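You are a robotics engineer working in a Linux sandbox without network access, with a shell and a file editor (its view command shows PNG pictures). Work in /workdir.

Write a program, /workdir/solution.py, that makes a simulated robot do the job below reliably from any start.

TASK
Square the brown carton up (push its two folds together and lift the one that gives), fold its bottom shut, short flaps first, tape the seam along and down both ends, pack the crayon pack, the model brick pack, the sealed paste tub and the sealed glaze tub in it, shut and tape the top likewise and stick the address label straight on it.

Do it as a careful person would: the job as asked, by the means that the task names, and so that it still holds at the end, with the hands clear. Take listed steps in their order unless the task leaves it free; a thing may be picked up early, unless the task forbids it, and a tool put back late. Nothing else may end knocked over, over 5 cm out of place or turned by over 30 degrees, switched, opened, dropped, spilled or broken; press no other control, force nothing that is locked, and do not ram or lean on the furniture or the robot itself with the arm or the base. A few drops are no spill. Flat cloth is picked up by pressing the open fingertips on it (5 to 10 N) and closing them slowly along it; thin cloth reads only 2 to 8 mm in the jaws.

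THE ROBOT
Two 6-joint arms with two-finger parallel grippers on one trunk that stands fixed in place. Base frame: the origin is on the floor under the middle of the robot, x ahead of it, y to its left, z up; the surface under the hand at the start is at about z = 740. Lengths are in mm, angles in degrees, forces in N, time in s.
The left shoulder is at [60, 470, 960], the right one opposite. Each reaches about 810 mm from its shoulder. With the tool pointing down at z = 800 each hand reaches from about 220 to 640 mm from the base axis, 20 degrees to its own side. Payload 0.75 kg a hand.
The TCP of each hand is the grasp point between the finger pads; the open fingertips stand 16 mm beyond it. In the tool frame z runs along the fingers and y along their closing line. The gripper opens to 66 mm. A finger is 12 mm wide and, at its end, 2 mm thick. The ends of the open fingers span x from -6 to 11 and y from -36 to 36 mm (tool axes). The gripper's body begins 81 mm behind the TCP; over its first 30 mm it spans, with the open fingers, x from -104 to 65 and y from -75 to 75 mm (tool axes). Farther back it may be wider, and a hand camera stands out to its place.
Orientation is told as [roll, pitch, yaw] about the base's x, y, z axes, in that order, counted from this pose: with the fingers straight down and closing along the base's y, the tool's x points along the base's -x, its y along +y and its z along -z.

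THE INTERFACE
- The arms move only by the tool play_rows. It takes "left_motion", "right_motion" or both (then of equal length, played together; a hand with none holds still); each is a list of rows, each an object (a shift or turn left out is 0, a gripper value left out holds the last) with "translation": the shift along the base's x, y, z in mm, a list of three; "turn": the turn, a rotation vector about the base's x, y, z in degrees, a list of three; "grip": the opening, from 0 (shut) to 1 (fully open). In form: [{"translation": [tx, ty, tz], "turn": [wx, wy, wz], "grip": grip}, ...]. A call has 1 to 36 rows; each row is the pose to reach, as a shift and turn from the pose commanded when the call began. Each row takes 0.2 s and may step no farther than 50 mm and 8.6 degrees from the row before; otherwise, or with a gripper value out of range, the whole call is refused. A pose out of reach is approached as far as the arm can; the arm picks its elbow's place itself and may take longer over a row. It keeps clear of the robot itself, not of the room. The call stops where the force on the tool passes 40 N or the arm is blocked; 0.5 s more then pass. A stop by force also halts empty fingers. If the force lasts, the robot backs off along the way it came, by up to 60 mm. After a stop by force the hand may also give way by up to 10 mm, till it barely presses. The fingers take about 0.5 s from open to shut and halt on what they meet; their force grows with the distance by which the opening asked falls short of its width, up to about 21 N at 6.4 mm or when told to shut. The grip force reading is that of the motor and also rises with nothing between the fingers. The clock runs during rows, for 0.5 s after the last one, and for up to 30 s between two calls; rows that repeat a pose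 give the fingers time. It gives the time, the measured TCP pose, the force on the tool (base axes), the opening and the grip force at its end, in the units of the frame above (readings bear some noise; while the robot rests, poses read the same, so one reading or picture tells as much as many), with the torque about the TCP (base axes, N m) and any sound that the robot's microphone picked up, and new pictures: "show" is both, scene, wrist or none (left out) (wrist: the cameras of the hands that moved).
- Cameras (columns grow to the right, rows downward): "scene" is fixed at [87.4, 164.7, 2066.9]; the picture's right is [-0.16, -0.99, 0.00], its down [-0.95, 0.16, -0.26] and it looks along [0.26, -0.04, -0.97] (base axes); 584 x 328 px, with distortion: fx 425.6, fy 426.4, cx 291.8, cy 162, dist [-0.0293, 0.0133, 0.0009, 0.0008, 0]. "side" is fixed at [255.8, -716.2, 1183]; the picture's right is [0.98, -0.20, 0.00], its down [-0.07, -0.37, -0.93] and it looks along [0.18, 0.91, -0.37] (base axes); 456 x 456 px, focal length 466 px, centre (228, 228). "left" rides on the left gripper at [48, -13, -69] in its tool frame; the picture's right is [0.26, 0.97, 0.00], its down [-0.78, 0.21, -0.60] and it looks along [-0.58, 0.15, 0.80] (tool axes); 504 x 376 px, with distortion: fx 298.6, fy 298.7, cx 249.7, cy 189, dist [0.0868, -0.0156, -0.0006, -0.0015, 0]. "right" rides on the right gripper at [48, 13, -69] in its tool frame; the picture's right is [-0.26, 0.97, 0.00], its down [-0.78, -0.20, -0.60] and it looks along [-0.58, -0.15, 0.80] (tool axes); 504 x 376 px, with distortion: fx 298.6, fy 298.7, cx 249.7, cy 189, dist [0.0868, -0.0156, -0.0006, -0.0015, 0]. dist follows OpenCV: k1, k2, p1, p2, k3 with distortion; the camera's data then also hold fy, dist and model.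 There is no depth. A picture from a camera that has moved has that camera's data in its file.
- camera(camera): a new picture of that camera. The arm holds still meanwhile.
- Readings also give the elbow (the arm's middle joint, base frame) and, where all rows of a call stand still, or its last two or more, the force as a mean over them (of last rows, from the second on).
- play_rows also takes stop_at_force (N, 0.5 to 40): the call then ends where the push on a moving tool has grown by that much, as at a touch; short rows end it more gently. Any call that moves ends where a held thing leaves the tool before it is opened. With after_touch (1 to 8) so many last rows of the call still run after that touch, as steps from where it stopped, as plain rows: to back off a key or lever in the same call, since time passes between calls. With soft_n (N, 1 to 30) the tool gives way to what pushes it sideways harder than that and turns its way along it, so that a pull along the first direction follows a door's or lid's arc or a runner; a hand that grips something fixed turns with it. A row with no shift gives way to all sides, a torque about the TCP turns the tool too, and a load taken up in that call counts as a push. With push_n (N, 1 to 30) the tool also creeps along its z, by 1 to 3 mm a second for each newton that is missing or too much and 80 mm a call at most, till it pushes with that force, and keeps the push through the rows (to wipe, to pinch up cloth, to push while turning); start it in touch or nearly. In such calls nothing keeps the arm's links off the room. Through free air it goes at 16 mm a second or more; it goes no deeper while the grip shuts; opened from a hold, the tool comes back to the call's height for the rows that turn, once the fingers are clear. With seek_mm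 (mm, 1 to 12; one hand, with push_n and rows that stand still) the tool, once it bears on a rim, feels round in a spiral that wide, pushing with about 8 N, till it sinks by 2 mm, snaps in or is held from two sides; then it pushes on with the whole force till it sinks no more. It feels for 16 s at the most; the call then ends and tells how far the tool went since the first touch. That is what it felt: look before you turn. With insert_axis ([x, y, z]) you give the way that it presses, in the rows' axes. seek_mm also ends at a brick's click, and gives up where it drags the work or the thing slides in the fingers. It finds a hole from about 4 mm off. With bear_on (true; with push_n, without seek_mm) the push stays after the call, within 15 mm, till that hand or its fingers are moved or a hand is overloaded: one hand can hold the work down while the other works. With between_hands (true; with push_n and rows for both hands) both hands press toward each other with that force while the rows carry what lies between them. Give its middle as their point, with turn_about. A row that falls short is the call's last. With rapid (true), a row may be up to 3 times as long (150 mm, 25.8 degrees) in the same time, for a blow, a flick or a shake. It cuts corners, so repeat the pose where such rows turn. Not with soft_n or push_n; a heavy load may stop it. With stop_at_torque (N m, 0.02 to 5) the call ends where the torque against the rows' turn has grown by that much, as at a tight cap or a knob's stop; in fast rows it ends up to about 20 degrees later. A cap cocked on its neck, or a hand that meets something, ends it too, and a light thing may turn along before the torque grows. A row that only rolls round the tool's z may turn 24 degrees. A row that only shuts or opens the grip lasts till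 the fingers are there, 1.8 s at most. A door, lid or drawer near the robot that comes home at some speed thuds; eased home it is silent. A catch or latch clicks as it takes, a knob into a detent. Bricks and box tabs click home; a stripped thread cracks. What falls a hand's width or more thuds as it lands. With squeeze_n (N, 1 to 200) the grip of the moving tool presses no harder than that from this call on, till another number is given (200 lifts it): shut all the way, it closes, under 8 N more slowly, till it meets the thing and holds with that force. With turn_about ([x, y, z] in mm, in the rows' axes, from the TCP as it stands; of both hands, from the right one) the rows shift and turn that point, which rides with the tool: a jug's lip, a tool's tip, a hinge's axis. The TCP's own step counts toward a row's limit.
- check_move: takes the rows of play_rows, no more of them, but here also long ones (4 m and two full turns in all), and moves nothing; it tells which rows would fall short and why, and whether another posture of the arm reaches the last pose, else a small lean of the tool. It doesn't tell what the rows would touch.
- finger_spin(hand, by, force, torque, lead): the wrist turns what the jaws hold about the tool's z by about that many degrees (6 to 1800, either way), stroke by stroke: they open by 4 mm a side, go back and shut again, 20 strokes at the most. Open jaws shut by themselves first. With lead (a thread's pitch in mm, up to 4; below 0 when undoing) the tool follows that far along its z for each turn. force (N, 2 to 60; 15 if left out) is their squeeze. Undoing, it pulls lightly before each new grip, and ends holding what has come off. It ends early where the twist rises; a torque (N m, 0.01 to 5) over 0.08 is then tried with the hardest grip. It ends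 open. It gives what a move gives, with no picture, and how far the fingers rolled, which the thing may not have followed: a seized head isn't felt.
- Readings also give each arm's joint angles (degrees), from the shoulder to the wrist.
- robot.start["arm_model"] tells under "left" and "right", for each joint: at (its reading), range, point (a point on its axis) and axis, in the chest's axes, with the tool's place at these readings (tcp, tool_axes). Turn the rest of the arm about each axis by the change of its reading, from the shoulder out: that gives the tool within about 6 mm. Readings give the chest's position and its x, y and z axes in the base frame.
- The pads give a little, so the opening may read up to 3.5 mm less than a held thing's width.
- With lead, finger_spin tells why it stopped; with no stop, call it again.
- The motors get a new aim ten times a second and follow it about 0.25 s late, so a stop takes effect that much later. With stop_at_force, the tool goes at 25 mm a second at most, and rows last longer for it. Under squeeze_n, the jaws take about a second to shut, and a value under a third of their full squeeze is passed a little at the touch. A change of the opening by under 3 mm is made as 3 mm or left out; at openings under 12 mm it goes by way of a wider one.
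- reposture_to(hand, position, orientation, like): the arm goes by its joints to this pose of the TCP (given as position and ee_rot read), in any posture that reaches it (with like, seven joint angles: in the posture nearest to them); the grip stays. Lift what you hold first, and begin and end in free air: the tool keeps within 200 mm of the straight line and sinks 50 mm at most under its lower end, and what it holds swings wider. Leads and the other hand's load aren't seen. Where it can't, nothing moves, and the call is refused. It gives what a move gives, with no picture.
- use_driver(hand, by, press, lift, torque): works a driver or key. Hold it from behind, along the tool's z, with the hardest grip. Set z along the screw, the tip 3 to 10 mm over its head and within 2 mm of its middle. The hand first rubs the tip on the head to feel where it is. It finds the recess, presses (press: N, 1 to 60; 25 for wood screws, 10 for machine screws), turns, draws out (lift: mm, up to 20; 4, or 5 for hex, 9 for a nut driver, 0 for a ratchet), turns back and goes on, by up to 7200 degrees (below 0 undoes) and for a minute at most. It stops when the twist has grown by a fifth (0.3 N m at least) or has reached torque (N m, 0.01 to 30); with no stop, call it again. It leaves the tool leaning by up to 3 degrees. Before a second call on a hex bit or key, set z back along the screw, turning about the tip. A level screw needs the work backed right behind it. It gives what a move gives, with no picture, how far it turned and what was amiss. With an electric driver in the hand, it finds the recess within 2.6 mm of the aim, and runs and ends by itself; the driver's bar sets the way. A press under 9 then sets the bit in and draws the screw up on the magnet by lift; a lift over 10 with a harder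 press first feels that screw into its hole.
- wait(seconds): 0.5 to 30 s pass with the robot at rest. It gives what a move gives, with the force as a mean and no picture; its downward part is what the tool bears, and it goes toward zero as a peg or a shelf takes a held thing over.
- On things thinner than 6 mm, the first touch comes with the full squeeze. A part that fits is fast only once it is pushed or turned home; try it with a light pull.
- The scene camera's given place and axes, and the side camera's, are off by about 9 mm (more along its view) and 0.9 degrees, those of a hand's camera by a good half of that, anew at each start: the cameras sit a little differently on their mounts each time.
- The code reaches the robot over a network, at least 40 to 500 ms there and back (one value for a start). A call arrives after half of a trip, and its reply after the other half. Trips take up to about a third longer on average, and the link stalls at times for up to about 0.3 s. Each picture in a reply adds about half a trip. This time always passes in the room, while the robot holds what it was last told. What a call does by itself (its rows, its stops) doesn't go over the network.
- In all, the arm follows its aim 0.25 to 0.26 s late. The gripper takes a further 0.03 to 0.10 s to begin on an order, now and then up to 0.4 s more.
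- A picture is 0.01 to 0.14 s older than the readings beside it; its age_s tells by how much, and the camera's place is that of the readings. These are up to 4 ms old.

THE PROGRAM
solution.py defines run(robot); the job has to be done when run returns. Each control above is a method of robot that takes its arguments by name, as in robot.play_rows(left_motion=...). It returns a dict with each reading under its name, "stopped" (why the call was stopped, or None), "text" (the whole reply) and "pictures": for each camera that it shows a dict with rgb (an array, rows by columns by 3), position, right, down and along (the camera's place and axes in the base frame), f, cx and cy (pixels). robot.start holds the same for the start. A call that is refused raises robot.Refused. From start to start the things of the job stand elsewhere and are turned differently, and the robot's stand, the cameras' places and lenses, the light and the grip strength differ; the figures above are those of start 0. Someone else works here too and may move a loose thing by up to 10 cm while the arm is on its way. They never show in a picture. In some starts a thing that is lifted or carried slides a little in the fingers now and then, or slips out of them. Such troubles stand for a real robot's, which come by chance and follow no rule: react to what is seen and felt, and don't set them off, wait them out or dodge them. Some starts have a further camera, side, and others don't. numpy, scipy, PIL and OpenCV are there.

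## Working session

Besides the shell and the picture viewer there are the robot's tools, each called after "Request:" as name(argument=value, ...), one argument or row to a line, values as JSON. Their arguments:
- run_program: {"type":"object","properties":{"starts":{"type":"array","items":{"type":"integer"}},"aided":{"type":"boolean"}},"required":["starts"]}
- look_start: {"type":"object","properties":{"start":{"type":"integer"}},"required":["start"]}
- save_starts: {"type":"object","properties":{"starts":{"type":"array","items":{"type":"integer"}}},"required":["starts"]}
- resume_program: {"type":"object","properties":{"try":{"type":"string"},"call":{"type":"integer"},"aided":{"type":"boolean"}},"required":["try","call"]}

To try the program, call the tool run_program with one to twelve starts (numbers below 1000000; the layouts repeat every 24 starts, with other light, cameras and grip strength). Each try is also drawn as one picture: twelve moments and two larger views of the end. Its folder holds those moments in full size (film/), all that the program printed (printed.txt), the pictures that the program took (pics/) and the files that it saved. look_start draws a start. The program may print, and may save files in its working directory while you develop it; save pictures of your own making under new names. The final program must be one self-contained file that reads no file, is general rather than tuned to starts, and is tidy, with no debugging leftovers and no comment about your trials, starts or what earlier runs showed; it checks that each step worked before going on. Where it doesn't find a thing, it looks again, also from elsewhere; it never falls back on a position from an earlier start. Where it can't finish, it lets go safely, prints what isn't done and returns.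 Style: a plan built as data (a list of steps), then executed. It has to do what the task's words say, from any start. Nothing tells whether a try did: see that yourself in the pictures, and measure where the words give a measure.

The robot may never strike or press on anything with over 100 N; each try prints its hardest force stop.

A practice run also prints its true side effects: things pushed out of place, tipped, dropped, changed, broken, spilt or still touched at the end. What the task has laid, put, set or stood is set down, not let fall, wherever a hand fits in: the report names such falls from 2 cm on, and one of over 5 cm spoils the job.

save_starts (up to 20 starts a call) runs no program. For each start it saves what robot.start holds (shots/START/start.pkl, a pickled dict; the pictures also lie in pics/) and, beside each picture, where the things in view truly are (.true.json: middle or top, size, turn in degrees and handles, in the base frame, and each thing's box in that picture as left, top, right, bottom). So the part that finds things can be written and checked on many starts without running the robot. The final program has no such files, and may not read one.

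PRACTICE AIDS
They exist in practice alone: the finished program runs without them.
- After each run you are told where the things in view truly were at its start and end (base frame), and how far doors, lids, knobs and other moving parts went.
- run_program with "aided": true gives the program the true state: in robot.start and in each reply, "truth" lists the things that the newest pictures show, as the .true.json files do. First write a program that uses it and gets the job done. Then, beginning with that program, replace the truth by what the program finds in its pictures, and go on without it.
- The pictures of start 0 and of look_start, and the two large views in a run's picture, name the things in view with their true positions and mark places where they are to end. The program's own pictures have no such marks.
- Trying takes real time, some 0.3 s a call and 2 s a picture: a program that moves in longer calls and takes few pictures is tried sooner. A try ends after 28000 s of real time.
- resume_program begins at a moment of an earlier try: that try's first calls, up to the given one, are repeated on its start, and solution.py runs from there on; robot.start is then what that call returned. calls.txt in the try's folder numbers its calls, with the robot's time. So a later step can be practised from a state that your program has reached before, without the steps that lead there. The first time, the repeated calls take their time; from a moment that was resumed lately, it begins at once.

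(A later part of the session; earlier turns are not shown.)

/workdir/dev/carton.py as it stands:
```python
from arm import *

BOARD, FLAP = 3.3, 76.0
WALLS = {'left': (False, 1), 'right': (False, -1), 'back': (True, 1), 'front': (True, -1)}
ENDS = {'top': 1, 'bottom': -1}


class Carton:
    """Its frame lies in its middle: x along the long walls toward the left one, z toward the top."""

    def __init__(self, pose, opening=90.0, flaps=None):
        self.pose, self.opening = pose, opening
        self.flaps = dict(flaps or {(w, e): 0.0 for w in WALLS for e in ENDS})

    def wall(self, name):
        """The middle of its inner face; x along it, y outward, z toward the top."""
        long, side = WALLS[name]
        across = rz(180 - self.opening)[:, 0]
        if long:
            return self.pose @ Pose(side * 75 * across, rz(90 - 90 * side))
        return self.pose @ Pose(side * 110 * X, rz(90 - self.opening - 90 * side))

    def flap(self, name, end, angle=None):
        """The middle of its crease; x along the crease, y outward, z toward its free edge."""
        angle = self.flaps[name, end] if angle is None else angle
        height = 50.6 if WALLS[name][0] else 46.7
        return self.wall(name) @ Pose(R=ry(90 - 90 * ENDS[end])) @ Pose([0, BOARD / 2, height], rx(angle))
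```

```bash
cd /workdir; cat src/things.py src/world.py src/carton.py src/find.py
```

```text
from sight import *

# ---------------------------------------------------------------- the rigid things, as convex parts of one tint each

CELL = 3.0
GRID = np.stack(np.meshgrid(np.arange(120, 860, CELL), np.arange(-680, 620, CELL), [0], indexing='ij'), -1)[:, :, 0]


def cuboid(size, middle=(0, 0, 0)):
    return CORNERS * size + middle


def drum(radius, low, high, middle=(0, 0)):
    return np.vstack([ring(radius, z, middle) for z in (low, high)])


class Body:
    def __init__(self, level, period, bulk, *parts, prints=()):
        """level: its origin's usual height; period: the turn after which it looks the same; bulk: blocks that fill it."""
        self.level, self.period, self.bulk, self.parts, self.prints = level, period, bulk, parts, prints
        self.size, self.middle = bulk[0].size, np.mean([points.mean(0) for _, points in parts], 0)

    def blocks(self, pose):
        return [Block(pose @ block.pose, block.size) for block in self.bulk]

    def spot(self, view, near=None, within=1e4, rest=None):
        """The pose at which its colours match the picture best, and how well, up to 1."""
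        rest = rest or Pose([0, 0, self.level])
        patches = [(tint, rest(points)) for tint, points in self.parts + self.prints]
        half = int(max(np.linalg.norm(points[:, :2], axis=1).max() for _, points in patches) / CELL) + 6
        seen = {}
        for tint, points in patches:
            grid = GRID + [0, 0, points[:, 2].max()]
            seen[tint] = np.float32(np.where(view.shows(grid), view.sample(view.tinted(tint), view.project(grid)), .3))
        allowed = True if near is None else np.linalg.norm(GRID[..., :2] - near[:2], axis=2) < within
        found = []
        for yaw in np.arange(0, self.period, 8):
            plan = np.zeros((2 * half + 1,) * 2, np.uint8)
            for tint, points in patches:
                corners = np.int32(np.rint((points @ rz(yaw).T)[:, 1::-1] / CELL * 16 + half * 16))
                cv2.fillConvexPoly(plan, cv2.convexHull(corners), list(seen).index(tint) + 1, shift=4)
            score = 1
            for k, level in enumerate(seen.values()):
                own = np.float32(plan == k + 1)
                beside = cv2.dilate(own, np.ones((11, 11))) - cv2.dilate(own, np.ones((3, 3)))
                match = cv2.filter2D(level, -1, own / own.sum() - beside / beside.sum(), borderType=cv2.BORDER_CONSTANT)
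                score *= np.maximum(match, 0) ** (1 / len(seen))
            score = score * allowed
            found.append((score.max(), score.argmax(), yaw))
        score, cell, yaw = max(found)
        return Pose(GRID.reshape(-1, 3)[cell], rz(yaw)) @ rest, score

    def fit(self, views, pose, spread, move=nudged, screens=()):
        """The pose at which its outlines lie on the pictures' edges, and the fit."""
        x = np.zeros(len(spread))
        for search in (True, False):
            now = move(pose, x)
            pieces = [(view.edges(tint), now.inv()(outline(view, now(points)))) for view in views for tint, points in self.parts]
            lines = np.vstack([piece for _, piece in pieces])
            owner = np.repeat(range(len(pieces)), [len(piece) for _, piece in pieces])
            sights = [(edges, owner == k) for k, (edges, _) in enumerate(pieces)]
            fit = Fit(sights, lambda x: (move(pose, x)(lines), list(screens)), spread, search, x)
            x = fit.x
        return move(pose, x), fit


def pack(tint, size, label):
    top = size[2] / 2 * Z
    return Body(TRAY + top[2], 180, [Block(Pose(), size)], (tint, cuboid(size)), (tint, cuboid([*size[:2], 0], top)),
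                prints=(('white', cuboid([*label, 0], top)),))


def tub(tint, width, height):
    return Body(TRAY + height / 2, 1, [Block(Pose(), [width, width, height])], (tint, drum(width / 2, height / 2 - 9, height / 2)))


TRAY, ROLL = TABLE + 8, (-105.5, 60.5)
GUN_BULK = [Block(Pose([-229, 33.5, -6]), [130, 22, 46]), Block(Pose([-30, 12, 0]), [84, 52, 58]), Block(Pose([-130, 30, -26]), [110, 70, 6])]
GUN_BULK += [Block(Pose([*ROLL, 0], rz(a)), [104, 42, 58]) for a in (0, 45, 90, 135)]
ITEMS = {'crayon pack': pack('red', [100, 46, 20], [76, 28]), 'model brick pack': pack('yellow', [72, 46, 34], [54, 28]),
         'paste tub': tub('blue', 52, 40), 'glaze tub': tub('green', 42, 38)}
THINGS = {**ITEMS,
          'tape gun': Body(TABLE + 29, 360, GUN_BULK, ('orange', drum(53.5, -24, 24, ROLL)), ('red', ring(37, 24, ROLL)),
                           ('red', cuboid([130, 21, 34], [-229, 33.5, 0]))),
          'label': Body(TABLE + 75, 360, [Block(Pose([26, 0, -37.5]), [118, 120, 75])],
                        ('black', cuboid([110, 120, 70], [30, 0, -36])), ('white', cuboid([114, 76, 0])))}
STUCK_LABEL = Body(0, 180, [Block(Pose(), [114, 76, 0])], ('white', cuboid([114, 76, 0])))
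GUN_HEAD = Body(0, 360, GUN_BULK, ('orange', drum(53.5, -24, 24, ROLL)), ('orange', drum(12.3, -24, 24)))


def hanging_label(droop):
    """The border of the label's printed face, in the axes of the hand that pinches its end."""
    slopes = np.radians(droop * np.linspace(0, 1, 6) ** .6)
    middle = np.cumsum([(2.8, 0, -1)] + [(0, -19 * np.sin(a), 19 * np.cos(a)) for a in slopes], 0)
    return border(np.vstack([middle - 38 * X, middle[::-1] + 38 * X]))
from things import *

# ---------------------------------------------------------------- keeping clear

FINGER = A([(14.5, -.5, 6, 1.6, 1.5), (11, -1.2, 6.3, 2.6, 2.3), (6, -2.3, 6.6, 4, 3.2), (0, -3.5, 7, 5.5, 4.2), (-9, -5.3, 7.5, 7.8, 5.5),
            (-20, -7.5, 8.3, 10.5, 7), (-33, -8, 9, 13, 10), (-49, -9, 9, 15, 13), (-67, -10, 10, 16, 15)])
BODY = A([(0, y, -96, 17) for y in range(-60, 61, 20)] + [(50, y, -82, 18) for y in (-8, 8)]
         + [(35, 0, -108, 22), (-45, 0, -112, 27), (-82, 0, -112, 28), (0, 0, -125, 36), (0, 0, -160, 36), (0, 0, -200, 42)], float)
STEEPEST = .7  # the sine of the fingers' slope beyond which the tape gun may swing round between them


def finger_balls(gap):
    return A([(x, side * (gap / 2 + y), z, r) for z, *xs, y, r in FINGER for x in xs for side in (-1, 1)])


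def balls(arm, q, gap, fingers=True, load=True):
    """The arm, its hand and what that holds, as balls: middles and radii."""
    tool, elbow, wrist, joints = arm.chain(q + arm.error[:6])
    hand = np.vstack([BODY] + [finger_balls(gap)] * fingers + [arm.carried] * load)
    bend = arm.shoulder + turn(joints[1] * -11.3) @ (elbow - arm.shoulder) * .95
    links = [elbow + (wrist - elbow) * k / 6 for k in range(6)] + [bend + (arm.shoulder - bend) * k / 5 for k in range(4)]
    return arm.base(arm.error)(np.vstack([tool(hand[:, :3]), links])), np.r_[hand[:, 3], [36] * len(links)]


class Space:
    """What one arm has to keep clear of."""

    def __init__(self, arm, blocks, other=None, gap=None):
        self.arm, self.gap = arm, arm.gap if gap is None else gap
        self.middles = A([b.pose.p for b in blocks])
        self.axes = A([b.pose.R for b in blocks])
        self.halves = A([b.size / 2 for b in blocks])
        self.other = other

    def to_blocks(self, points):
        over = np.abs((points - self.middles[:, None]) @ self.axes) - self.halves[:, None]
        return np.linalg.norm(np.maximum(over, 0), axis=2) + np.minimum(over.max(2), 0)

    def distances(self, q, fingers=True):
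        points, radii = balls(self.arm, q, self.gap, fingers)
        found = (self.to_blocks(points) - radii).min(1)
        if self.arm.holds == 'tape gun':
            found = np.r_[(STEEPEST - abs(self.arm.chain(q)[0].R[2, 2])) * 200, found]
        if self.other is None:
            return found
        return np.r_[found, (np.linalg.norm(points[:, None] - self.other[0], axis=2) - self.other[1] - radii[:, None]).min()]

    def clearance(self, q, fingers=True):
        return self.distances(q, fingers).min()

    def clearance_of(self, pose, gap):
        """That of the fingers alone, at this pose of the hand."""
        fingers = finger_balls(gap)
        return (self.to_blocks(pose(fingers[:, :3])) - fingers[:, 3]).min()

    def free(self, a, b, need):
        """Whether the straight way in joint space keeps the clearance that need asks for."""
        reach = np.abs(b - a) @ [12, 12, 9, 4, 4.5, 2]
        done = 0.0
        while done < 1:
            q = a + (b - a) * done
            spare = self.clearance(q) - need(q)
            if spare < 0:
                return False
            done += max(spare, 6) / max(reach, 1)
        return True

    def route(self, start, goal, margin=25):
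        """Joint angles to pass through, found by growing a tree from either end."""
        weight = A([3, 3, 2, .7, 1, .5])
        ends = [(q, self.clearance(q) - 1.5, self.arm.fk(q).p) for q in (start, goal)]

        def need(q):
            p = self.arm.fk(q).p
            return min([margin] + [c + .12 * np.linalg.norm(p - at) for _, c, at in ends])

        if self.free(start, goal, need):
            return [goal]
        chance = np.random.default_rng(0)
        trees = [[(start, None)], [(goal, None)]]
        for i in range(1500):
            aim = np.clip(start + (goal - start) * chance.random() + chance.normal(size=6) * (15 + i / 8) * A([.6, .6, .6, 1, 1, 1]), *(LIMITS + [4, -4]).T)
            tips = []
            for tree in trees:
                near = min(tree, key=lambda node: np.linalg.norm((node[0] - aim) * weight))
                for share in (1, .4, .15):
                    q = near[0] + (aim - near[0]) * share
                    if self.free(near[0], q, need):
                        tree.append((q, near))
                        tips += tree[-1:] if share == 1 else []
                        break
            if len(tips) == 2:
                way = branch(tips[0])[::-1] + branch(tips[1])[1:]
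                short = [0]
                while short[-1] < len(way) - 1:
                    short.append(next(k for k in range(len(way) - 1, short[-1], -1) if k == short[-1] + 1 or self.free(way[short[-1]], way[k], need)))
                return [way[k] for k in short[1:]]
        raise Unreachable(f'no free way for the {self.arm.name} arm')


def branch(node):
    return [node[0]] + branch(node[1]) if node else []
from arm import *

# ---------------------------------------------------------------- the carton

BOARD, FLAP = 3.3, 76.0
LENGTH, WIDTH, HEIGHT = 226.6, 156.6, 104.6
TOP, FLOOR = HEIGHT / 2, 2 * BOARD - HEIGHT / 2
WALLS = {'left': (False, 1), 'right': (False, -1), 'back': (True, 1), 'front': (True, -1)}
LONG, SHORT = ('front', 'back'), ('left', 'right')
ENDS = {'top': 1, 'bottom': -1}
CORNERS = A([(x, y, z) for x in (-.5, .5) for y in (-.5, .5) for z in (-.5, .5)])


def border(points):
    """A face's lines, anticlockwise as seen from outside: start, end and a point within."""
    return np.stack([points, np.roll(points, -1, 0), np.broadcast_to(points.mean(0), points.shape)], 1)


class Block:
    def __init__(self, pose, size):
        self.pose, self.size = pose, A(size, float)

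    @property
    def corners(self):
        return self.pose(CORNERS * self.size)

    def rim(self, spacing=12):
        """Points along its edges."""
        corners = self.corners
        edges = [(corners[i], corners[i | bit]) for i in range(8) for bit in (1, 2, 4) if not i & bit]
        return np.vstack([np.linspace(a, b, int(np.linalg.norm(b - a) / spacing) + 2) for a, b in edges])

    def distance(self, points):
        over = np.abs(self.pose.inv()(points)) - self.size / 2
        return (np.linalg.norm(np.maximum(over, 0), axis=1) + np.minimum(over.max(1), 0)).min(initial=1e3)

    @property
    def borders(self):
        """Those of its two faces across y; each face's low one comes first."""
        return np.vstack([border(self.corners[face]) for face in ([0, 4, 5, 1], [6, 2, 3, 7])])


class Carton:
    """Its frame lies in its middle: x along the long walls toward the left one, z toward the top."""

    def __init__(self, pose, opening=90.0, flaps=None):
        self.pose, self.opening = pose, opening
        self.flaps = dict(flaps or {(w, e): 0.0 for w in WALLS for e in ENDS})

    def at(self, pose):
        return Carton(pose, self.opening, self.flaps)

    def opened(self, opening):
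        """At another opening, with the front wall where it is."""
        other = Carton(self.pose, opening, self.flaps)
        return other.at(self.pose + (self.wall('front').p - other.wall('front').p))

    def turned_over(self):
        """The same carton with its ends, and its long walls, named the other way round."""
        swap = {'top': 'bottom', 'bottom': 'top', 'front': 'back', 'back': 'front'}
        return Carton(self.pose @ Pose(R=rx(180)), 180 - self.opening, {(swap.get(w, w), swap[e]): a for (w, e), a in self.flaps.items()})

    def set(self, walls, angle):
        self.flaps.update({(wall, 'top'): angle for wall in walls})

    def angles(self, walls):
        return A([self.flaps[wall, 'top'] for wall in walls])

    @property
    def corners(self):
        return np.vstack([block.corners for block in self.blocks().values()])

    @property
    def hull(self):
        corners = self.pose.inv()(self.corners)
        return Block(self.pose @ Pose((corners.max(0) + corners.min(0)) / 2), np.ptp(corners, axis=0))

    @property
    def footprint(self):
        hull = self.hull
        return Block(hull.pose, hull.size + 400 * np.abs(hull.pose.R[2]).round())

    def wall(self, name):
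        """The middle of its inner face; x along it, y outward, z toward the top."""
        long, side = WALLS[name]
        across = rz(180 - self.opening)[:, 0]
        if long:
            return self.pose @ Pose(side * 75 * across, rz(90 - 90 * side))
        return self.pose @ Pose(side * 110 * X, rz(90 - self.opening - 90 * side))

    def flap(self, name, end, angle=None):
        """The middle of its crease; x along the crease, y outward, z toward its free edge."""
        angle = self.flaps[name, end] if angle is None else angle
        height = 50.6 if name in LONG else 46.7
        return self.wall(name) @ Pose(R=ry(90 - 90 * ENDS[end])) @ Pose([0, BOARD / 2, height], rx(angle))

    def leaf(self, name, end, angle=None):
        return Block(self.flap(name, end, angle) @ Pose([0, 0, FLAP / 2]), [213.2 if name in LONG else 143.2, BOARD, FLAP])

    def blocks(self):
        found = {}
        for name in WALLS:
            found[name] = Block(self.wall(name) @ Pose([0, BOARD / 2, 0]), [220, BOARD, 101.2] if name in LONG else [150, BOARD, 93.4])
            for end in ENDS:
                found[name, end] = self.leaf(name, end)
        return found

    def shape(self, like=None):
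        """Its lines, without those along folds that lie flat in like, and the blocks that may hide them."""
        like, blocks, lines = like or self, self.blocks(), []
        for key, block in blocks.items():
            if key in WALLS:
                plain = [k for k, end in ((0, 'bottom'), (2, 'top')) if abs(like.flaps[key, end]) < 20]
                plain += [1 if key in LONG else 3] if like.opening < 20 else []
            else:
                plain = [0] if abs(like.flaps[key]) < 20 else []
            lines.append(np.delete(block.borders, plain + [4 + (4 - k) % 4 for k in plain], 0))
        return np.vstack(lines), list(blocks.values())
from eyes import *

# ---------------------------------------------------------------- finding the things

SEARCH = [A([x, y, TABLE]) for y in (-380, 280, -50) for x in (400, 620)] + [A([450, y, TABLE]) for y in (-560, 480)]


def best_fit(pairs):
    return max(pairs, key=lambda pair: pair[1].found - .3 * pair[1].shown)


class Finder(Eyes):
    def nearer(self, place):
        return min(self.idle(), key=lambda arm: np.linalg.norm(arm.shoulder - place) + 100 * arm.side)

    def know(self, name, pose):
        self.places[name], self.things[name] = pose, THINGS[name].blocks(pose)

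    def glimpse(self, name):
        """Rough poses of a thing: where it was, where the scene camera sees it, and what the hands find."""
        if name in self.places:
            yield self.places[name]
        self.park()
        for spot in [None] + SEARCH:
            view = self.overview() if spot is None else self.look(self.nearer(spot), spot, rise=75, distance=420, margin=60)
            pose, score = THINGS[name].spot(view)
            if score > .35:
                yield pose

    def find(self, name):
        """Its pose, from two close pictures that agree."""
        body = THINGS[name]
        for pose in self.glimpse(name):
            views = []
            for rise, aside in ((78, 0), (50, 25), (65, -30), (80, 0)):
                middle = pose(body.middle)
                arm = self.nearer(middle)
                view = self.look(arm, middle, bearing_of(arm.shoulder - middle) + aside, rise, 220 + body.size[0])
                seen, score = body.spot(view, pose.p, 170)
                if score < .38:
                    break
                seen, fit = body.fit([view], seen, [5, 5, 4])
                if fit.share < .35:
                    continue
                views = views + [view] if np.linalg.norm(seen.p - pose.p) < 14 else [view]
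                pose = seen
                self.know(name, pose)
                if len(views) == 2:
                    if name in ITEMS and body.fit(views, pose, [5, 5, 3, 6])[0].p[2] < body.level - 5:
                        pose = pose + (TABLE - TRAY) * Z
                    self.know(name, body.fit(views, pose, [4, 4, 2])[0])
                    return self.places[name]
        raise Failed(f'the {name} is not to be found')

    def confirm(self, name, arm):
        """A last picture from just short of a thing: its pose as this hand sees it."""
        pose, fit = THINGS[name].fit([self.view(arm)], self.places[name], [3, 3, 2])
        if fit.share < .3 or fit.found < 12 or pose.apart(self.places[name])[0] > 8:
            raise Failed(f'the {name} is no longer where it was')
        return pose

    def survey(self):
        """Learns where the things stand that the arms have to keep clear of."""
        self.park()
        view = self.overview()
        for name, body in THINGS.items():
            pose, score = body.spot(view)
            if score > .45 and name != 'tape gun':
                self.know(name, body.fit([view], pose, [4, 4, 4])[0])
            else:
                self.find(name)
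        frame = Pose([0, 0, TABLE], self.places['crayon pack'].R)
        corners = frame.inv()(np.vstack([self.things[name][0].corners for name in ITEMS]))[:, :2]
        self.things['tray'] = [Block(frame @ Pose([*(corners.max(0) + corners.min(0)) / 2, 4]), [*np.ptp(corners, axis=0) + 22, 8])]
        self.things.pop('all on the table', None)
        self.push_leaflet_back()

    def push_leaflet_back(self):
        """The leaflet stands behind all the things."""
        points, leaflet = np.vstack([block.rim() for blocks in self.things.values() for block in blocks] + [self.carton.corners]), ROOM['leaflet']
        while leaflet.distance(points) < 10:
            leaflet = Block(leaflet.pose + 5 * X, leaflet.size)
        self.room['leaflet'] = leaflet

    def fit_carton(self, views, guess, spread, opening=0.0, flaps=(), give=0.0):
        """spread: how far its pose may be off; opening and give: how far its opening and the named upper flaps may be."""
        def carton(x):
            pose, x = nudged(guess.pose, x[:len(spread)]), x[len(spread):]
            turned = {**guess.flaps, **{(wall, 'top'): guess.flaps[wall, 'top'] + a for wall, a in zip(flaps, x[1:])}}
            return Carton(pose, guess.opening, turned).opened(guess.opening + x[0])

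        fit = Fit([(view.edges('card'), True) for view in views], lambda x: carton(x).shape(guess), [*spread, opening + .01] + [give] * len(flaps))
        return carton(fit.x), fit

    def scan_flap(self, views, carton, wall):
        """The angle of an upper flap, of all that it can have, at which the carton's edges show best."""
        def worth(angle):
            trial = carton.at(carton.pose)
            trial.set([wall], angle)
            found, shown = support([(view.edges('card'), True) for view in views], *trial.shape(), 2)
            return found - .35 * shown - abs(angle - expected) * .05

        expected = carton.flaps[wall, 'top']
        return max([expected, *np.arange(-98, 91 if wall in LONG else 100, 4.)], key=worth)

    def carton_views(self, aside):
        middle = self.carton.hull.pose.p
        views = [self.look(arm, middle, bearing_of(arm.shoulder - middle) + aside * arm.side, 52, 410) for arm in self.idle()]
        return views + [self.view(arm) for arm in self.arms if arm.force.any() and not arm.holds] + [self.overview()]

    def other_guesses(self):
        """Where else, and how much more or less open, the carton may be."""
        carton = self.carton
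        openings = (2, 15, 30, 45, 60) if carton.opening < 70 else carton.opening + A([0, 18, -18]) * (not self.taped)
        shifts = [NONE, *ring(45, 0, count=6), *ring(90, 0, count=10)]
        return [carton.at(carton.pose + shift).opened(opening) for opening in set(openings) for shift in shifts]

    def see_carton(self, flaps=(), spread=(10, 10, 4), opening=2.0):
        """Brings what is known of the carton up to date, the angles of the named upper flaps included."""
        def refined(carton):
            carton, _ = self.fit_carton(views, carton, spread, opening, flaps, 5)
            for wall in flaps:
                carton.set([wall], self.scan_flap(views, carton, wall))
            return self.fit_carton(views, carton, A(spread) / 3, opening / 2, flaps, 3)

        flaps = () if self.taped else flaps
        for aside in (0, 30, -25):
            views = self.carton_views(aside)
            carton, fit = refined(self.carton)
            if fit.share < (.42 if self.taped else .52):
                rough = best_fit(self.fit_carton(views, guess, [22, 22, 12], 4) for guess in self.other_guesses())
                carton, fit = best_fit([(carton, fit), refined(rough[0])])
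            if self.judge(carton, fit):
                moved, self.carton = self.carton.pose.apart(carton.pose)[0], carton
                if moved < 50:
                    return carton
        raise Failed('the carton does not show as expected')

    def judge(self, carton, fit):
        return fit.share > (.4 if self.taped is False else .27) and fit.found > 120

    def gun_grip(self, guess):
        """The right hand's pose on the gun: it may have drooped about the closing line and slid along the pads."""
        def grip(x):
            return tip_at(guess([2.8, 0, 16]) + x[[1, 3, 2]], ry(droop + x[0]) @ rx(x[4]) @ guess.R)

        view, hand, found = self.view(self.L), self.R.pose, []
        view.pose = view.pose @ self.camera_error(view, [1, 1, 1, .6, .6, .4])
        for droop in (0, -8, 8, -16, -24, -32, -40):
            _, fit = GUN_HEAD.fit([view], None, [4, 4, 2.5, 1, 1], lambda _, x: hand @ grip(x).inv())
            found.append((grip(fit.x), fit))
            if fit.share > .6:
                break
        return best_fit(found)

    def tape_cover(self, view, stations):
        """For each station, a frame on the carton's skin with y across the seam: how much redder or shinier the seam is, or None where it doesn't show."""
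        across, light = np.r_[-8, 0, 8, -62, -52, 52, 62], cv2.GaussianBlur(np.log(view.rgb + 6.), (0, 0), 1)
        for station in stations:
            points = station(across[:, None] * Y)
            shown, (red, blue) = view.shows(points), (view.sample(light[..., k], view.project(points)) for k in (0, 2))
            plain = shown[:3].all() and shown[3:].any() and unit(view.pose.p - station.p) @ station.R[:, 2] > .25
            yield np.max([values[:3] - np.median(values[3:][shown[3:]]) for values in (red - blue, red)], 0).min() if plain else None

    def label_slip(self, view):
        """How the label has shifted and turned in the left hand's fingers, in that tool's axes."""
        def slip(x):
            return Pose([x[0], 0, x[1]], ry(x[2]))

        hand = self.L.pose
        fit = Fit([(view.edges('white'), True)], lambda x: ((hand @ slip(x))(hanging_label(25 + x[3])), []), [4, 4, 4, 10])
        return slip(fit.x), fit

    def see_in_carton(self, name):
        """The pose of a thing in the carton's frame, or None if it isn't there."""
        carton, body = self.carton, THINGS[name]
        rest = Pose([0, 0, carton.pose([0, 0, FLOOR + body.size[2] / 2])[2]])
        for rise in (88, 72):
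            view = self.look(self.L, carton.pose.p, rise=rise, distance=300)
            pose, score = body.spot(view, carton.pose.p, 115, rest)
            pose = carton.pose.inv() @ body.fit([view], pose, [4, 4, 4], screens=carton.blocks().values())[0]
            if score > .3 and (np.abs(pose.p[:2]) < [95, 60]).all():
                return pose
        return None
```

```bash
cd /workdir; cat src/arm.py src/eyes.py
```

```text
import re
from collections import namedtuple
from functools import lru_cache

import cv2
import numpy as np
from scipy.optimize import least_squares
from scipy.spatial.transform import Rotation

A = np.array
X, Y, Z = np.eye(3)
DOWN = np.diag([-1.0, 1.0, -1.0])
TABLE = 740.0


def unit(v):
    v = np.asarray(v, float)
    return v / np.linalg.norm(v)


def rx(a):
    c, s = np.cos(np.radians(a)), np.sin(np.radians(a))
    return A([[1.0, 0, 0], [0, c, -s], [0, s, c]])


def ry(a):
    c, s = np.cos(np.radians(a)), np.sin(np.radians(a))
    return A([[c, 0, s], [0, 1.0, 0], [-s, 0, c]])


def rz(a):
    c, s = np.cos(np.radians(a)), np.sin(np.radians(a))
    return A([[c, -s, 0], [s, c, 0], [0, 0, 1.0]])


def turn(w):
    return cv2.Rodrigues(np.radians(np.asarray(w, float)))[0]


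def turn_of(R):
    return np.degrees(Rotation.from_matrix(R).as_rotvec())


def wrap(a, period=360.0):
    return (a + period / 2) % period - period / 2


class Pose:
    """A place (mm) and three axes (the columns of R)."""

    def __init__(self, p=(0, 0, 0), R=None):
        self.p = np.asarray(p, float)
        self.R = np.eye(3) if R is None else R

    def __matmul__(self, other):
        return Pose(self.p + self.R @ other.p, self.R @ other.R)

    def __call__(self, points):
        return self.p + np.asarray(points, float) @ self.R.T

    def __add__(self, shift):
        return Pose(self.p + np.asarray(shift, float), self.R)

    def inv(self):
        return Pose(-self.R.T @ self.p, self.R.T)

    def toward(self, other, share):
        return Pose(self.p + (other.p - self.p) * share, turn(turn_of(other.R @ self.R.T) * share) @ self.R)

    def apart(self, other):
        return np.linalg.norm(other.p - self.p), np.linalg.norm(turn_of(other.R @ self.R.T))


def axes(z, y):
    """Tool axes with the fingers along z and the closing line as near to y as may be."""
    z = unit(z)
    y = unit(np.asarray(y, float) - z * (z @ y))
    return np.column_stack([np.cross(y, z), y, z])


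def tilt(bearing, angle, roll=0):
    """Tool axes with the fingers tipped from straight down toward a bearing."""
    return rz(bearing) @ ry(-angle) @ DOWN @ rz(roll)


def tip_at(place, R, x=2.8, y=0.0):
    """The pose that brings a point at the fingers' ends to this place."""
    return Pose(A(place, float) - R @ A([x, y, 16]), R)


def bearing_of(v):
    return np.degrees(np.arctan2(v[1], v[0]))


class Failed(Exception):
    pass


class Unreachable(Failed):
    pass


class Stopped(Failed):
    pass


LIMITS = A([[-175, 175], [-104, 70], [8, 178], [-175, 175], [-105, 126], [-175, 175]], float)
UPPER, FORE, HAND = np.hypot(60, 300), 300.0, 199.7
GIVE = A([.69, .16, .15, .7, .5, 6.0])
FRICTION, LOAD_FRICTION = A([.1, .2, .33, .22, .22, 0]), A([0, .6, 0, 0, 0, 0])


class Arm:
    def __init__(self, name):
        self.name = name
        self.side = 1.0 if name == 'right' else -1.0
        self.shoulder = A([60, -470 * self.side, 960.0])
        self.error = np.zeros(11)
        along = unit([-.5765, -.152 * self.side, .8028])
        self.mount = Pose([48.1, 12.8 * self.side, -69.7], axes(along, np.cross(along, [-.2556 * self.side, .9668, 0])))
        self.q = self.goal = self.aim = None
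        self.trim, self.lead, self.drift = np.zeros((3, 6))
        self.gap = 66.0
        self.force = np.zeros(3)
        self.take(None)

    def take(self, name, carried=(), load=None, point=(2.8, 0, 16)):
        """What the hand holds: its balls, its mass and the middle of that, and the point that it presses with (tool axes)."""
        self.holds, self.carried, self.load, self.point = name, A(carried, float).reshape(-1, 4), load, A(point, float)

    def chain(self, q):
        g = self.side
        upper = rz(g * q[0]) @ ry(q[1])
        fore = upper @ ry(q[2])
        elbow = self.shoulder + upper @ A([60, 0, 300.0])
        wrist = elbow + fore[:, 2] * FORE
        rolled = fore @ rz(g * q[3])
        R = rolled @ ry(q[4]) @ rz(g * q[5])
        joints = [g * Z, upper[:, 1], upper[:, 1], g * fore[:, 2], rolled[:, 1], g * R[:, 2]]
        return Pose(wrist + R[:, 2] * HAND, R), elbow, wrist, joints

    def solve(self, pose, near):
        w = pose.p - pose.R[:, 2] * HAND - self.shoulder
        d = np.linalg.norm(w)
        if not 60 < d < UPPER + FORE - .01:
            raise Unreachable(self.name)
        swing = np.degrees(np.arctan2(w[1], w[0]))
        lean = np.degrees(np.arctan2(np.hypot(w[0], w[1]), w[2]))
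        lift = lean - np.degrees(np.arccos((UPPER ** 2 + d * d - FORE ** 2) / (2 * UPPER * d)) + np.arctan2(60, 300))
        fore = lean + np.degrees(np.arccos((FORE ** 2 + d * d - UPPER ** 2) / (2 * FORE * d)))
        M = (rz(swing) @ ry(fore)).T @ pose.R
        bend = np.degrees(np.arccos(np.clip(M[2, 2], -1, 1)))
        roll, spin = np.degrees(np.arctan2([M[1, 2], M[2, 1]], [M[0, 2], -M[2, 0]])) * self.side
        both = [A([swing * self.side, lift, fore - lift, wrap(roll + k), s * bend, wrap(spin + k)])
                for s, k in ((1, 0), (-1, 180))]
        return min(both, key=lambda q: np.abs(q - near)[3:].sum())

    def base(self, error):
        R = turn([error[9], error[10], 0])
        return Pose(self.shoulder - R @ self.shoulder + error[6:9], R)

    def fk(self, q, error=None):
        error = self.error if error is None else error
        return self.base(error) @ self.chain(q + error[:6])[0]

    def ik(self, pose, near=None):
        near = A([0, 0, 0, 0, 60.0, 0]) if near is None else near
        return self.solve(self.base(self.error).inv() @ pose, near + self.error[:6]) - self.error[:6]

    def sag(self, q, force=np.zeros(3)):
        """How far the joints give under the arm's weight, its load and a force that it exerts."""
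        tool, elbow, wrist, joints = self.chain(q)
        loads = [(-7.8 * Z, self.shoulder * .35 + elbow * .65, 1), (-7.4 * Z, elbow * .45 + wrist * .55, 2),
                 (-6.9 * Z, tool([-15, 0, -130]), 5), (-force, tool(self.point), 5)]
        if self.load:
            loads.append((-9.81 * self.load[0] * Z, tool(self.load[1]), 5))
        pivots = A([self.shoulder, self.shoulder, elbow, wrist, wrist, wrist])
        torque = sum((np.cross(at - pivots, f) * joints).sum(1) * (np.arange(6) <= last) for f, at, last in loads)
        return GIVE * torque / 1000

    def motor_aim(self, q, force, drift=0.0):
        """What to command so that the joints get to q, drifting that way (-1 to 1) against their friction."""
        sag = self.sag(q, force)
        return self.chain(q - sag + (FRICTION + LOAD_FRICTION * np.abs(sag)) * drift + self.trim + self.lead)[0]

    def make_up(self, firm):
        """The shoulder's swing gives way most to a load; a firm arm is aimed off by what it misses."""
        most = .9 * abs(self.sag(self.goal, self.force)[0]) * firm
        self.lead[0] = np.clip(self.lead[0] + self.goal[0] - self.q[0], -most, most)

    @property
    def pose(self):
        return self.fk(self.q)

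    @property
    def target(self):
        return self.fk(self.goal)


def room(q):
    return np.minimum(q - LIMITS[:, 0], LIMITS[:, 1] - q).min()


class Rig:
    def __init__(self, robot):
        self.robot = robot
        self.L, self.R = Arm('left'), Arm('right')
        self.arms = (self.L, self.R)
        self.stopped, self.sounds = None, ''
        self.read(robot.start)
        for arm in self.arms:
            arm.goal = arm.q
            arm.aim = arm.chain(arm.q - arm.sag(arm.q))[0]

    def read(self, reply):
        self.reply = reply
        for arm in self.arms:
            q = np.delete(A(reply[arm.name + '_joint angles'], float), 2)
            R = Rotation.from_euler('xyz', reply[arm.name + '_ee_rot'], degrees=True).as_matrix() @ DOWN
            try:
                fine = arm.solve(Pose(reply[arm.name + '_position'], R), q)
            except Unreachable:
                fine = q
            arm.q = fine if np.abs(fine - q).max() < .4 else q
            arm.gap = reply[arm.name + '_finger_gap']

    def sync(self, arm, q, force=None):
        """Command a pose outright, so that the shifts which follow start from a known one."""
        force = arm.force if force is None else force
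        aim = arm.motor_aim(q, force) if np.abs(q - arm.q).max() < 12 else None
        arm.goal = q if aim else arm.q
        aim = aim or arm.motor_aim(arm.q, force)
        angles = Rotation.from_matrix(aim.R @ DOWN).as_euler('xyz', degrees=True)
        try:
            self.read(self.robot.reposture_to(hand=arm.name, position=aim.p.tolist(), orientation=angles.tolist(), like=np.insert(arm.goal, 2, 0).tolist()))
        except self.robot.Refused:
            if not self.stopped:
                return
        arm.aim = aim

    def rows_for(self, tracks, hold, forces):
        """Each arm's joint angles, force and motor aim, from where it is on, in steps that the robot accepts."""
        count, rows = max(len(t) for t in tracks.values()), {}
        for arm, track in tracks.items():
            track = list(track) + [track[-1]] * (count + hold - len(track))
            given = np.vstack([arm.force, forces.get(arm, arm.force)])
            at = np.arange(1, len(track) + 1) / count
            rows[arm], drift = [(arm.goal, arm.force, arm.aim)], np.zeros(6)
            for q, force in zip(track, np.column_stack([np.interp(at, (0, 1), f) for f in given.T])):
                drift = np.clip(drift + (q - rows[arm][-1][0]) / .06, -1, 1)
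                rows[arm].append((q, force, arm.motor_aim(q, force, drift)))
            arm.drift = np.where(drift == 0, arm.drift, drift)
        for i in range(count + hold, 0, -1):
            parts = int(max(max(A(r[i - 1][2].apart(r[i][2])) / [44, 7.8]) for r in rows.values())) + 1
            for r in rows.values():
                (q0, _, aim0), (q, force, aim) = r[i - 1:i + 1]
                r[i:i] = [(q0 + (q - q0) * k / parts, force, aim0.toward(aim, k / parts)) for k in range(1, parts)]
        return rows

    def send(self, aims, grips=()):
        call = {}
        for arm, poses in aims.items():
            grip = {'grip': float(np.clip(grips[arm] / 66, 0, 1))} if arm in grips else {}
            call[arm.name + '_motion'] = [dict(translation=(aim.p - arm.aim.p).tolist(), turn=turn_of(aim.R @ arm.aim.R.T).tolist(), **grip) for aim in poses]
        self.read(self.robot.play_rows(**call))
        for arm, poses in aims.items():
            arm.aim = poses[-1]
        self.stopped = self.reply['stopped']
        self.sounds += ''.join(line for line in self.reply['text'].splitlines() if line.startswith('heard'))

    def take_up_friction(self, arm, track):
        """A loaded, stretched arm's friction would read as a blow if it all came within one call."""
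        steps = np.diff([arm.goal] + list(track), axis=0)
        if arm.load and arm.goal[2] < 80 and (steps * steps[0] >= 0)[:, 1:3].all() and steps.any():
            self.send({arm: [arm.motor_aim(arm.goal, arm.force, .9 * np.clip(steps.sum(0) / .06, -1, 1))]})

    def play(self, tracks, grips=(), hold=0, forces=None, persist=4):
        """tracks: each arm's joint angles, row by row; forces: what each is to exert by the end."""
        self.sounds = ''
        for arm, track in tracks.items():
            self.take_up_friction(arm, track)
        rows = self.rows_for(tracks, hold, forces or {})
        done, count = 1, len(rows[arm])
        while done < count:
            end = min(count, done + 34)
            for arm in rows:
                end = next((i for i in range(done + 1, end) if arm.aim.apart(rows[arm][i][2])[1] > 165), end)
            aims = {}
            for arm in rows:
                arm.goal, arm.force, last = rows[arm][end - 1]
                aims[arm] = [row[2] for row in rows[arm][done:end]] + [last, arm.motor_aim(arm.goal, arm.force)]
            self.send(aims, grips)
            if not self.stopped:
                done = end
            elif persist and self.false_alarm(rows):
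                row = re.search(r'in row (\d+)', self.stopped)
                done = min(done + int(row[1]) - 1 if row else end, end - 1)
                for arm in rows:
                    arm.goal, arm.force, _ = rows[arm][done - 1]
                self.resume()
                persist -= 1
            else:
                for arm in self.arms if 'measured one' in self.stopped else rows:
                    arm.force, arm.trim, arm.lead = np.zeros(3), np.zeros(6), np.zeros(6)
                    self.sync(arm, arm.q)
                raise Stopped(self.stopped)

    def resume(self):
        """A stop drops both arms' commands; this takes them up again, the one that presses less first and without its force."""
        for _ in range(3):
            for arm in sorted(self.arms, key=lambda arm: -arm.force[2]):
                self.sync(arm, arm.goal, arm.force * (arm.force[2] < -5))
            if not self.reply['stopped']:
                break

    def false_alarm(self, arms):
        """A flap that slides along the fingers counts as a thing lost, and a stretched arm's friction reads as a great force."""
        if 'left the tool' in self.stopped:
            return not any(arm.holds and arm.gap < 1 for arm in arms)
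        return 'force on the tool' in self.stopped and any(arm.name in self.stopped and arm.q[2] < 85 for arm in arms)

    def tracks(self, paths, speed, spin):
        paths = {arm: list(p) if isinstance(p, (list, tuple)) else [p] for arm, p in paths.items()}
        legs = max(len(p) for p in paths.values())
        paths = {arm: [arm.target] + p + [p[-1]] * (legs - len(p)) for arm, p in paths.items()}
        tracks = {arm: [arm.goal] for arm in paths}
        for i in range(legs):
            n = max(max(d / speed, a / spin) for d, a in (p[i].apart(p[i + 1]) for p in paths.values()))
            n = max(1, int(np.ceil(n * 5)))
            for arm, p in paths.items():
                for k in range(1, n + 1):
                    q = arm.ik(p[i].toward(p[i + 1], k / n), tracks[arm][-1])
                    if room(q) < 0 or np.abs(q - tracks[arm][-1]).max() > 40:
                        raise Unreachable(f'{arm.name} {q.round()}')
                    tracks[arm].append(q)
        return {arm: t[1:] for arm, t in tracks.items()}

    def move(self, paths, speed=100, spin=25, **options):
        self.play(self.tracks(paths, speed, spin), **options)

    def swing(self, goals, **options):
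        """Straight in joint space."""
        n = 1
        for arm, q in goals.items():
            arm.trim = np.zeros(6)
            poses = [arm.fk(arm.goal + (q - arm.goal) * u) for u in np.linspace(0, 1, 11)]
            n = max(n, max(max(d / 30, a / 6) for d, a in (a.apart(b) for a, b in zip(poses, poses[1:]))) * 10)
        n = int(np.ceil(n))
        self.play({arm: [arm.goal + (q - arm.goal) * k / n for k in range(1, n + 1)] for arm, q in goals.items()}, **options)

    def settle(self, *arms, tries=2, within=1.0):
        """Backs each joint off a little and comes up again from the same side, aiming off by what it missed."""
        for _ in range(tries):
            off = [arm for arm in arms if any(A(arm.pose.apart(arm.target)) > [within, .5])]
            if not off:
                break
            for arm in off:
                arm.trim = np.clip(arm.trim + arm.goal - arm.q, -2, 2)
            self.play({arm: [arm.goal - .2 * np.where(arm.drift < 0, -1, 1)] * 2 + [arm.goal] for arm in off}, hold=1)

    def grip(self, gaps, hold=3, **options):
        self.play({arm: [arm.goal] for arm in gaps}, grips=gaps, hold=hold, **options)
from moves import *

# ---------------------------------------------------------------- getting about, looking, and learning the arms' errors

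ARM_SPREAD = A([1, 1, 1, 3, 3, 3, 6, 6, 6, .4, .4])
MOUNT_SPREAD = A([.6, .5, .6, .25, .25, .25])
ROOM = {'table': Block(Pose([600, 0, TABLE - 100]), [1600, 2000, 200]),
        'bench': Block(Pose([-120, 0, 735]), [600, 2000, 200]),
        'trunk': Block(Pose([-200, 0, 1000]), [440, 600, 800]),
        'leaflet': Block(Pose([790, -75, 850], ry(36)), [150, 750, 380]),
        'wall': Block(Pose([400, 722, 1200]), [1600, 200, 1200]),
        'left corner': Block(Pose([950, 620, 900]), [300, 260, 400]),
        'right side': Block(Pose([600, -740, TABLE]), [800, 400, 110])}


def flat_carton(x, y, yaw):
    return Carton(Pose([x, y, TABLE + 5.9], rz(yaw) @ np.column_stack([Y, Z, X])), 2.0)


def offset_of(pose, other):
    """The nudge that takes other to pose."""
    shift, twist = pose.p - other.p, turn_of(pose.R @ other.R.T)
    return A([shift[0], shift[1], twist[2], shift[2], twist[0], twist[1]])


def follow(arm, path, near, closely):
    track = [arm.ik(path[0], near)]
    for a, b in zip(path, path[1:]):
        count = int(max(A(a.apart(b)) / [15, 4])) + 1 if closely else 1
        for k in range(count):
            track.append(arm.ik(a.toward(b, (k + 1) / count) if closely else b, track[-1]))
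    return A(track)


def postures(arm, path, closely=True):
    """The joint angles along a path, for each way of bending the wrist that can follow it."""
    try:
        q = arm.ik(path[0])
        tracks = [follow(arm, path, near, closely) for near in (q, A([*q[:3], wrap(q[3] + 180), -q[4], wrap(q[5] + 180)]))]
    except Unreachable:
        return []
    return [t for t in tracks if min(map(room, t)) > 1 and np.abs(np.diff(t, axis=0)).max(initial=0) < (40 if closely else 100)]


def gaze(arm, at, bearing, rise, distance, roll=0):
    """The hand's pose that shows a place clear of the fingers, from that bearing and angle of rise."""
    ray = -rz(bearing) @ ry(-rise) @ X
    camera = axes(ray, rz(bearing) @ ry(-rise) @ Z) @ rz(roll) @ rx(-10)
    return Pose(at - ray * distance, camera) @ arm.mount.inv()


class Eyes(Rig):
    def __init__(self, robot):
        super().__init__(robot)
        self.things = {'all on the table': [Block(Pose([600, 0, TABLE]), [800, 1200, 160])]}
        self.room, self.places = dict(ROOM), {}
        self.carton, self.taped = None, False
        self.scene_error = Pose()

    def other(self, arm):
        return self.L if arm is self.R else self.R

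    def idle(self):
        return [arm for arm in self.arms if not arm.holds and not arm.force.any()]

    def obstacles(self, without=None):
        return list(self.room.values()) + [block for name, blocks in self.things.items() if name != without for block in blocks]

    def space(self, arm, gap=None, extra=()):
        other = self.other(arm)
        blocks = self.obstacles() + list(extra) + list(self.carton.blocks().values() if self.carton and arm.holds != 'carton' else [])
        return Space(arm, blocks, balls(other, other.goal, other.gap), gap)

    def travel(self, arm, path, gap=None, extra=()):
        """Through free air to the first pose of a path, in a posture that can follow the rest."""
        tracks = postures(arm, path if isinstance(path, list) else [path])
        if not tracks:
            raise Unreachable(f'the {arm.name} arm cannot reach')
        best = max(tracks, key=lambda t: min(20, *map(room, t)) - np.abs(t[0] - arm.goal).sum() / 100)
        self.go(arm, best[0], gap, extra)

    def go(self, arm, q, gap=None, extra=()):
        other = self.other(arm)
        if self.space(arm, gap).distances(q)[-1] < 12 and other in self.idle():
            self.park(other)
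        way = self.space(arm, gap, extra).route(arm.goal, q)
        if gap is not None and abs(gap - arm.gap) > 1.5:
            self.grip({arm: gap})
        for via in way:
            self.swing({arm: via})
        self.sync(arm, q)

    def park(self, *arms):
        for arm in arms or self.idle():
            place = tip_at([290, -430 * arm.side, 1030], tilt(0, 10))
            if arm.target.apart(place)[0] > 60:
                self.travel(arm, place)

    def look(self, arm, at, bearing=None, rise=60, distance=330, margin=35, extra=()):
        """A picture of a place from the reachable spot nearest to the one asked for."""
        bearing = bearing_of(arm.shoulder - at) if bearing is None else bearing
        space = self.space(arm, None if arm.holds else 66, extra)
        changes = np.random.default_rng(2).normal(size=(900, 4)) * np.linspace(0, 1, 900)[:, None] ** .7
        for change in sorted(changes, key=np.linalg.norm):
            b, r, d, roll = A([bearing, rise, distance, 0]) + change * [25, 12, 45, 50]
            found = [t[0] for t in postures(arm, [gaze(arm, at, b, min(r, 100), d, roll)]) if room(t[0]) > 8 and abs(t[0, 4]) > 8]
            found = [q for q in found if space.clearance(q) > margin]
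            if found:
                self.go(arm, min(found, key=lambda q: np.abs(q - arm.goal).sum()), None if arm.holds else 66, extra)
                return self.view(arm)
        raise Unreachable(f'no place for the {arm.name} hand to look from')

    def picture(self, camera):
        reply = self.robot.camera(camera=camera)
        if 'left_position' in reply:
            self.read(reply)
        return reply['pictures'][camera]

    def view(self, arm):
        other, picture = self.other(arm), self.picture(arm.name)
        view = View(picture, arm.pose @ arm.mount)
        for side in (-1, 1):
            view.hide_hull(arm.pose(finger_corners(arm.gap, side)))
        view.hide_balls(*balls(other, other.q, other.gap, load=False))
        return view

    def overview(self):
        picture = self.picture('scene')
        view = View(picture, Pose(picture['position'], np.column_stack([picture[k] for k in ('right', 'down', 'along')])) @ self.scene_error)
        for arm in self.arms:
            view.hide_balls(*balls(arm, arm.q, arm.gap, load=False))
        return view

    def spot_flat_carton(self, view):
        """Where a card-coloured rectangle of its size fits best on the table."""
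        grid = np.stack(np.meshgrid(np.arange(80, 900, 5.), np.arange(-600, 500, 5.), [TABLE + 12], indexing='ij'), -1)[:, :, 0]
        level = ((view.sample(view.tinted('card'), view.project(grid)) * 2. - 1) * view.shows(grid)).astype(np.float32)
        found = []
        for yaw in range(-60, 61, 4):
            within = (np.abs(np.stack(np.meshgrid(*[np.arange(-260, 261, 5.)] * 2, indexing='ij'), -1) @ rz(yaw)[:2, :2]) - [126, 184]).max(-1)
            score = cv2.filter2D(level, -1, np.float32(2 * (within < 0) - 1.) * (within < 20), borderType=cv2.BORDER_CONSTANT)
            found.append((score.max(), *grid.reshape(-1, 3)[score.argmax(), :2], yaw))
        score, *place = max(found)
        return flat_carton(*place) if score > 1800 else None

    def find_flat_carton(self):
        looks = [self.overview] + [lambda arm=arm, y=y: self.look(arm, A([430, y, TABLE]), rise=75, distance=480, margin=70)
                                   for arm, y in ((self.R, -100), (self.L, 50), (self.R, -250))]
        for look in looks:
            carton = self.spot_flat_carton(look())
            if carton:
                return carton
        raise Failed('the flat carton is not in sight')

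    def telling_postures(self, arm, carton, count):
        """Postures to see the carton from, chosen so that together they tell most about the joints' errors."""
        space, chance, choices = self.space(arm, 66), np.random.default_rng(3), []
        for _ in range(3000):
            pose = gaze(arm, carton.pose.p, *chance.uniform([-180, 42, 330, -180], [180, 90, 450, 180]))
            for q in (t[0] for t in postures(arm, [pose])):
                if len(choices) < 70 and room(q) > 14 and abs(q[4]) > 15 and space.clearance(q) > 75:
                    held = pose.inv() @ carton.pose
                    rates = A([offset_of(arm.fk(q, arm.error + e) @ held, carton.pose) for e in np.diag(ARM_SPREAD * .01)]) * 100
                    choices.append((q, rates / [.6, .6, .15, .6, .2, .2]))
        known, chosen = np.eye(11), []
        for _ in range(min(count, len(choices))):
            q, rates = choices.pop(int(np.argmax([np.linalg.slogdet(known + r @ r.T)[1] for _, r in choices])))
            known += rates @ rates.T
            chosen.append(q)
        order = [arm.goal]
        while chosen:
            order.append(chosen.pop(int(np.argmin([np.abs(q - order[-1]).sum() for q in chosen]))))
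        return order[1:]

    def calibrate(self):
        """Learns each arm's joint and base errors from pictures of the flat carton."""
        for arm in self.arms:
            self.sync(arm, arm.q)
        self.park()
        self.grip({arm: 66 for arm in self.arms})
        carton, sightings, mounts = self.find_flat_carton(), [], {}
        for arm in (self.R, self.L):
            seen = []
            for q in self.telling_postures(arm, carton, 9):
                self.go(arm, q)
                picture = self.picture(arm.name)
                seen.append((arm.q, picture, *find_mount(picture, arm.mount, arm.gap)))
            good = [mount.p for _, _, mount, share in seen if share > .6]
            if len(good) < 3:
                raise Failed('the fingers do not show clearly')
            mounts[arm] = arm.mount = Pose(np.median(good, 0), arm.mount.R)
            self.park(arm)
            for q, picture, _, _ in seen:
                tool = arm.fk(q)
                view = View(picture, tool @ arm.mount)
                for side in (-1, 1):
                    view.hide_hull(tool(finger_corners(66, side)))
                fits = [Fit([(view.edges('card'), True)], lambda x: carton.at(nudged(carton.pose, x)).shape(), A([26, 26, 5, 12, 3, 3]) * k) for k in (1, .4, 1.8)]
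                fit = max(fits, key=lambda f: f.found - .4 * f.shown)
                if fit.share > .6 and fit.found > 90:
                    doubt = 9 * np.linalg.inv(fit.sureness + np.diag(fit.spread ** -2)) + np.diag([.35, .35, .06, .35, .06, .06]) ** 2
                    sightings.append((arm, q, view.pose.inv() @ nudged(carton.pose, fit.x), np.linalg.cholesky(np.linalg.inv(doubt))))
        self.carton = self.adjust(carton, sightings, mounts)
        self.scene_error = self.camera_error(self.overview(), [7, 7, 12, .8, .8, .8])

    def camera_error(self, view, spread):
        """How the camera has to be shifted and turned for the carton to show where it is known to be."""
        def carton(x):
            return self.carton.at(view.pose @ Pose(x[:3], turn(x[3:])).inv() @ view.pose.inv() @ self.carton.pose)

        fit = Fit([(view.edges('card'), True)], lambda x: carton(x).shape(), spread)
        return Pose(fit.x[:3], turn(fit.x[3:])) if fit.share > .4 else Pose()

    def adjust(self, carton, sightings, mounts):
        """Sets the errors at which all sightings agree on one place of the carton, and gives the carton there."""
        share = {self.L: slice(3, 20), self.R: slice(20, 37)}
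        spread = np.r_[100, 100, 30, ARM_SPREAD, MOUNT_SPREAD, ARM_SPREAD, MOUNT_SPREAD]

        def mount(arm, x):
            e = x[share[arm]]
            return Pose(mounts[arm].p + e[11:14], turn(e[14:]) @ mounts[arm].R)

        def misfits(x):
            lying = nudged(carton.pose, x[:3])
            return A([offset_of(arm.fk(q, x[share[arm]][:11]) @ mount(arm, x) @ seen, lying) @ weight for arm, q, seen, weight in sightings])

        while min(sum(s[0] is arm for s in sightings) for arm in self.arms) >= 6:
            x = least_squares(lambda x: np.r_[misfits(x).ravel(), x / spread], np.zeros(37), x_scale=spread).x
            misfit = np.sqrt((misfits(x) ** 2).mean(1))
            self.note('calibration misfits', misfit)
            if misfit.max() < 2.2:
                for arm in self.arms:
                    arm.error, arm.mount = x[share[arm]][:11], mount(arm, x)
                return carton.at(nudged(carton.pose, x[:3]))
            del sightings[misfit.argmax()]
        raise Failed('the pictures of the flat carton do not agree')
```

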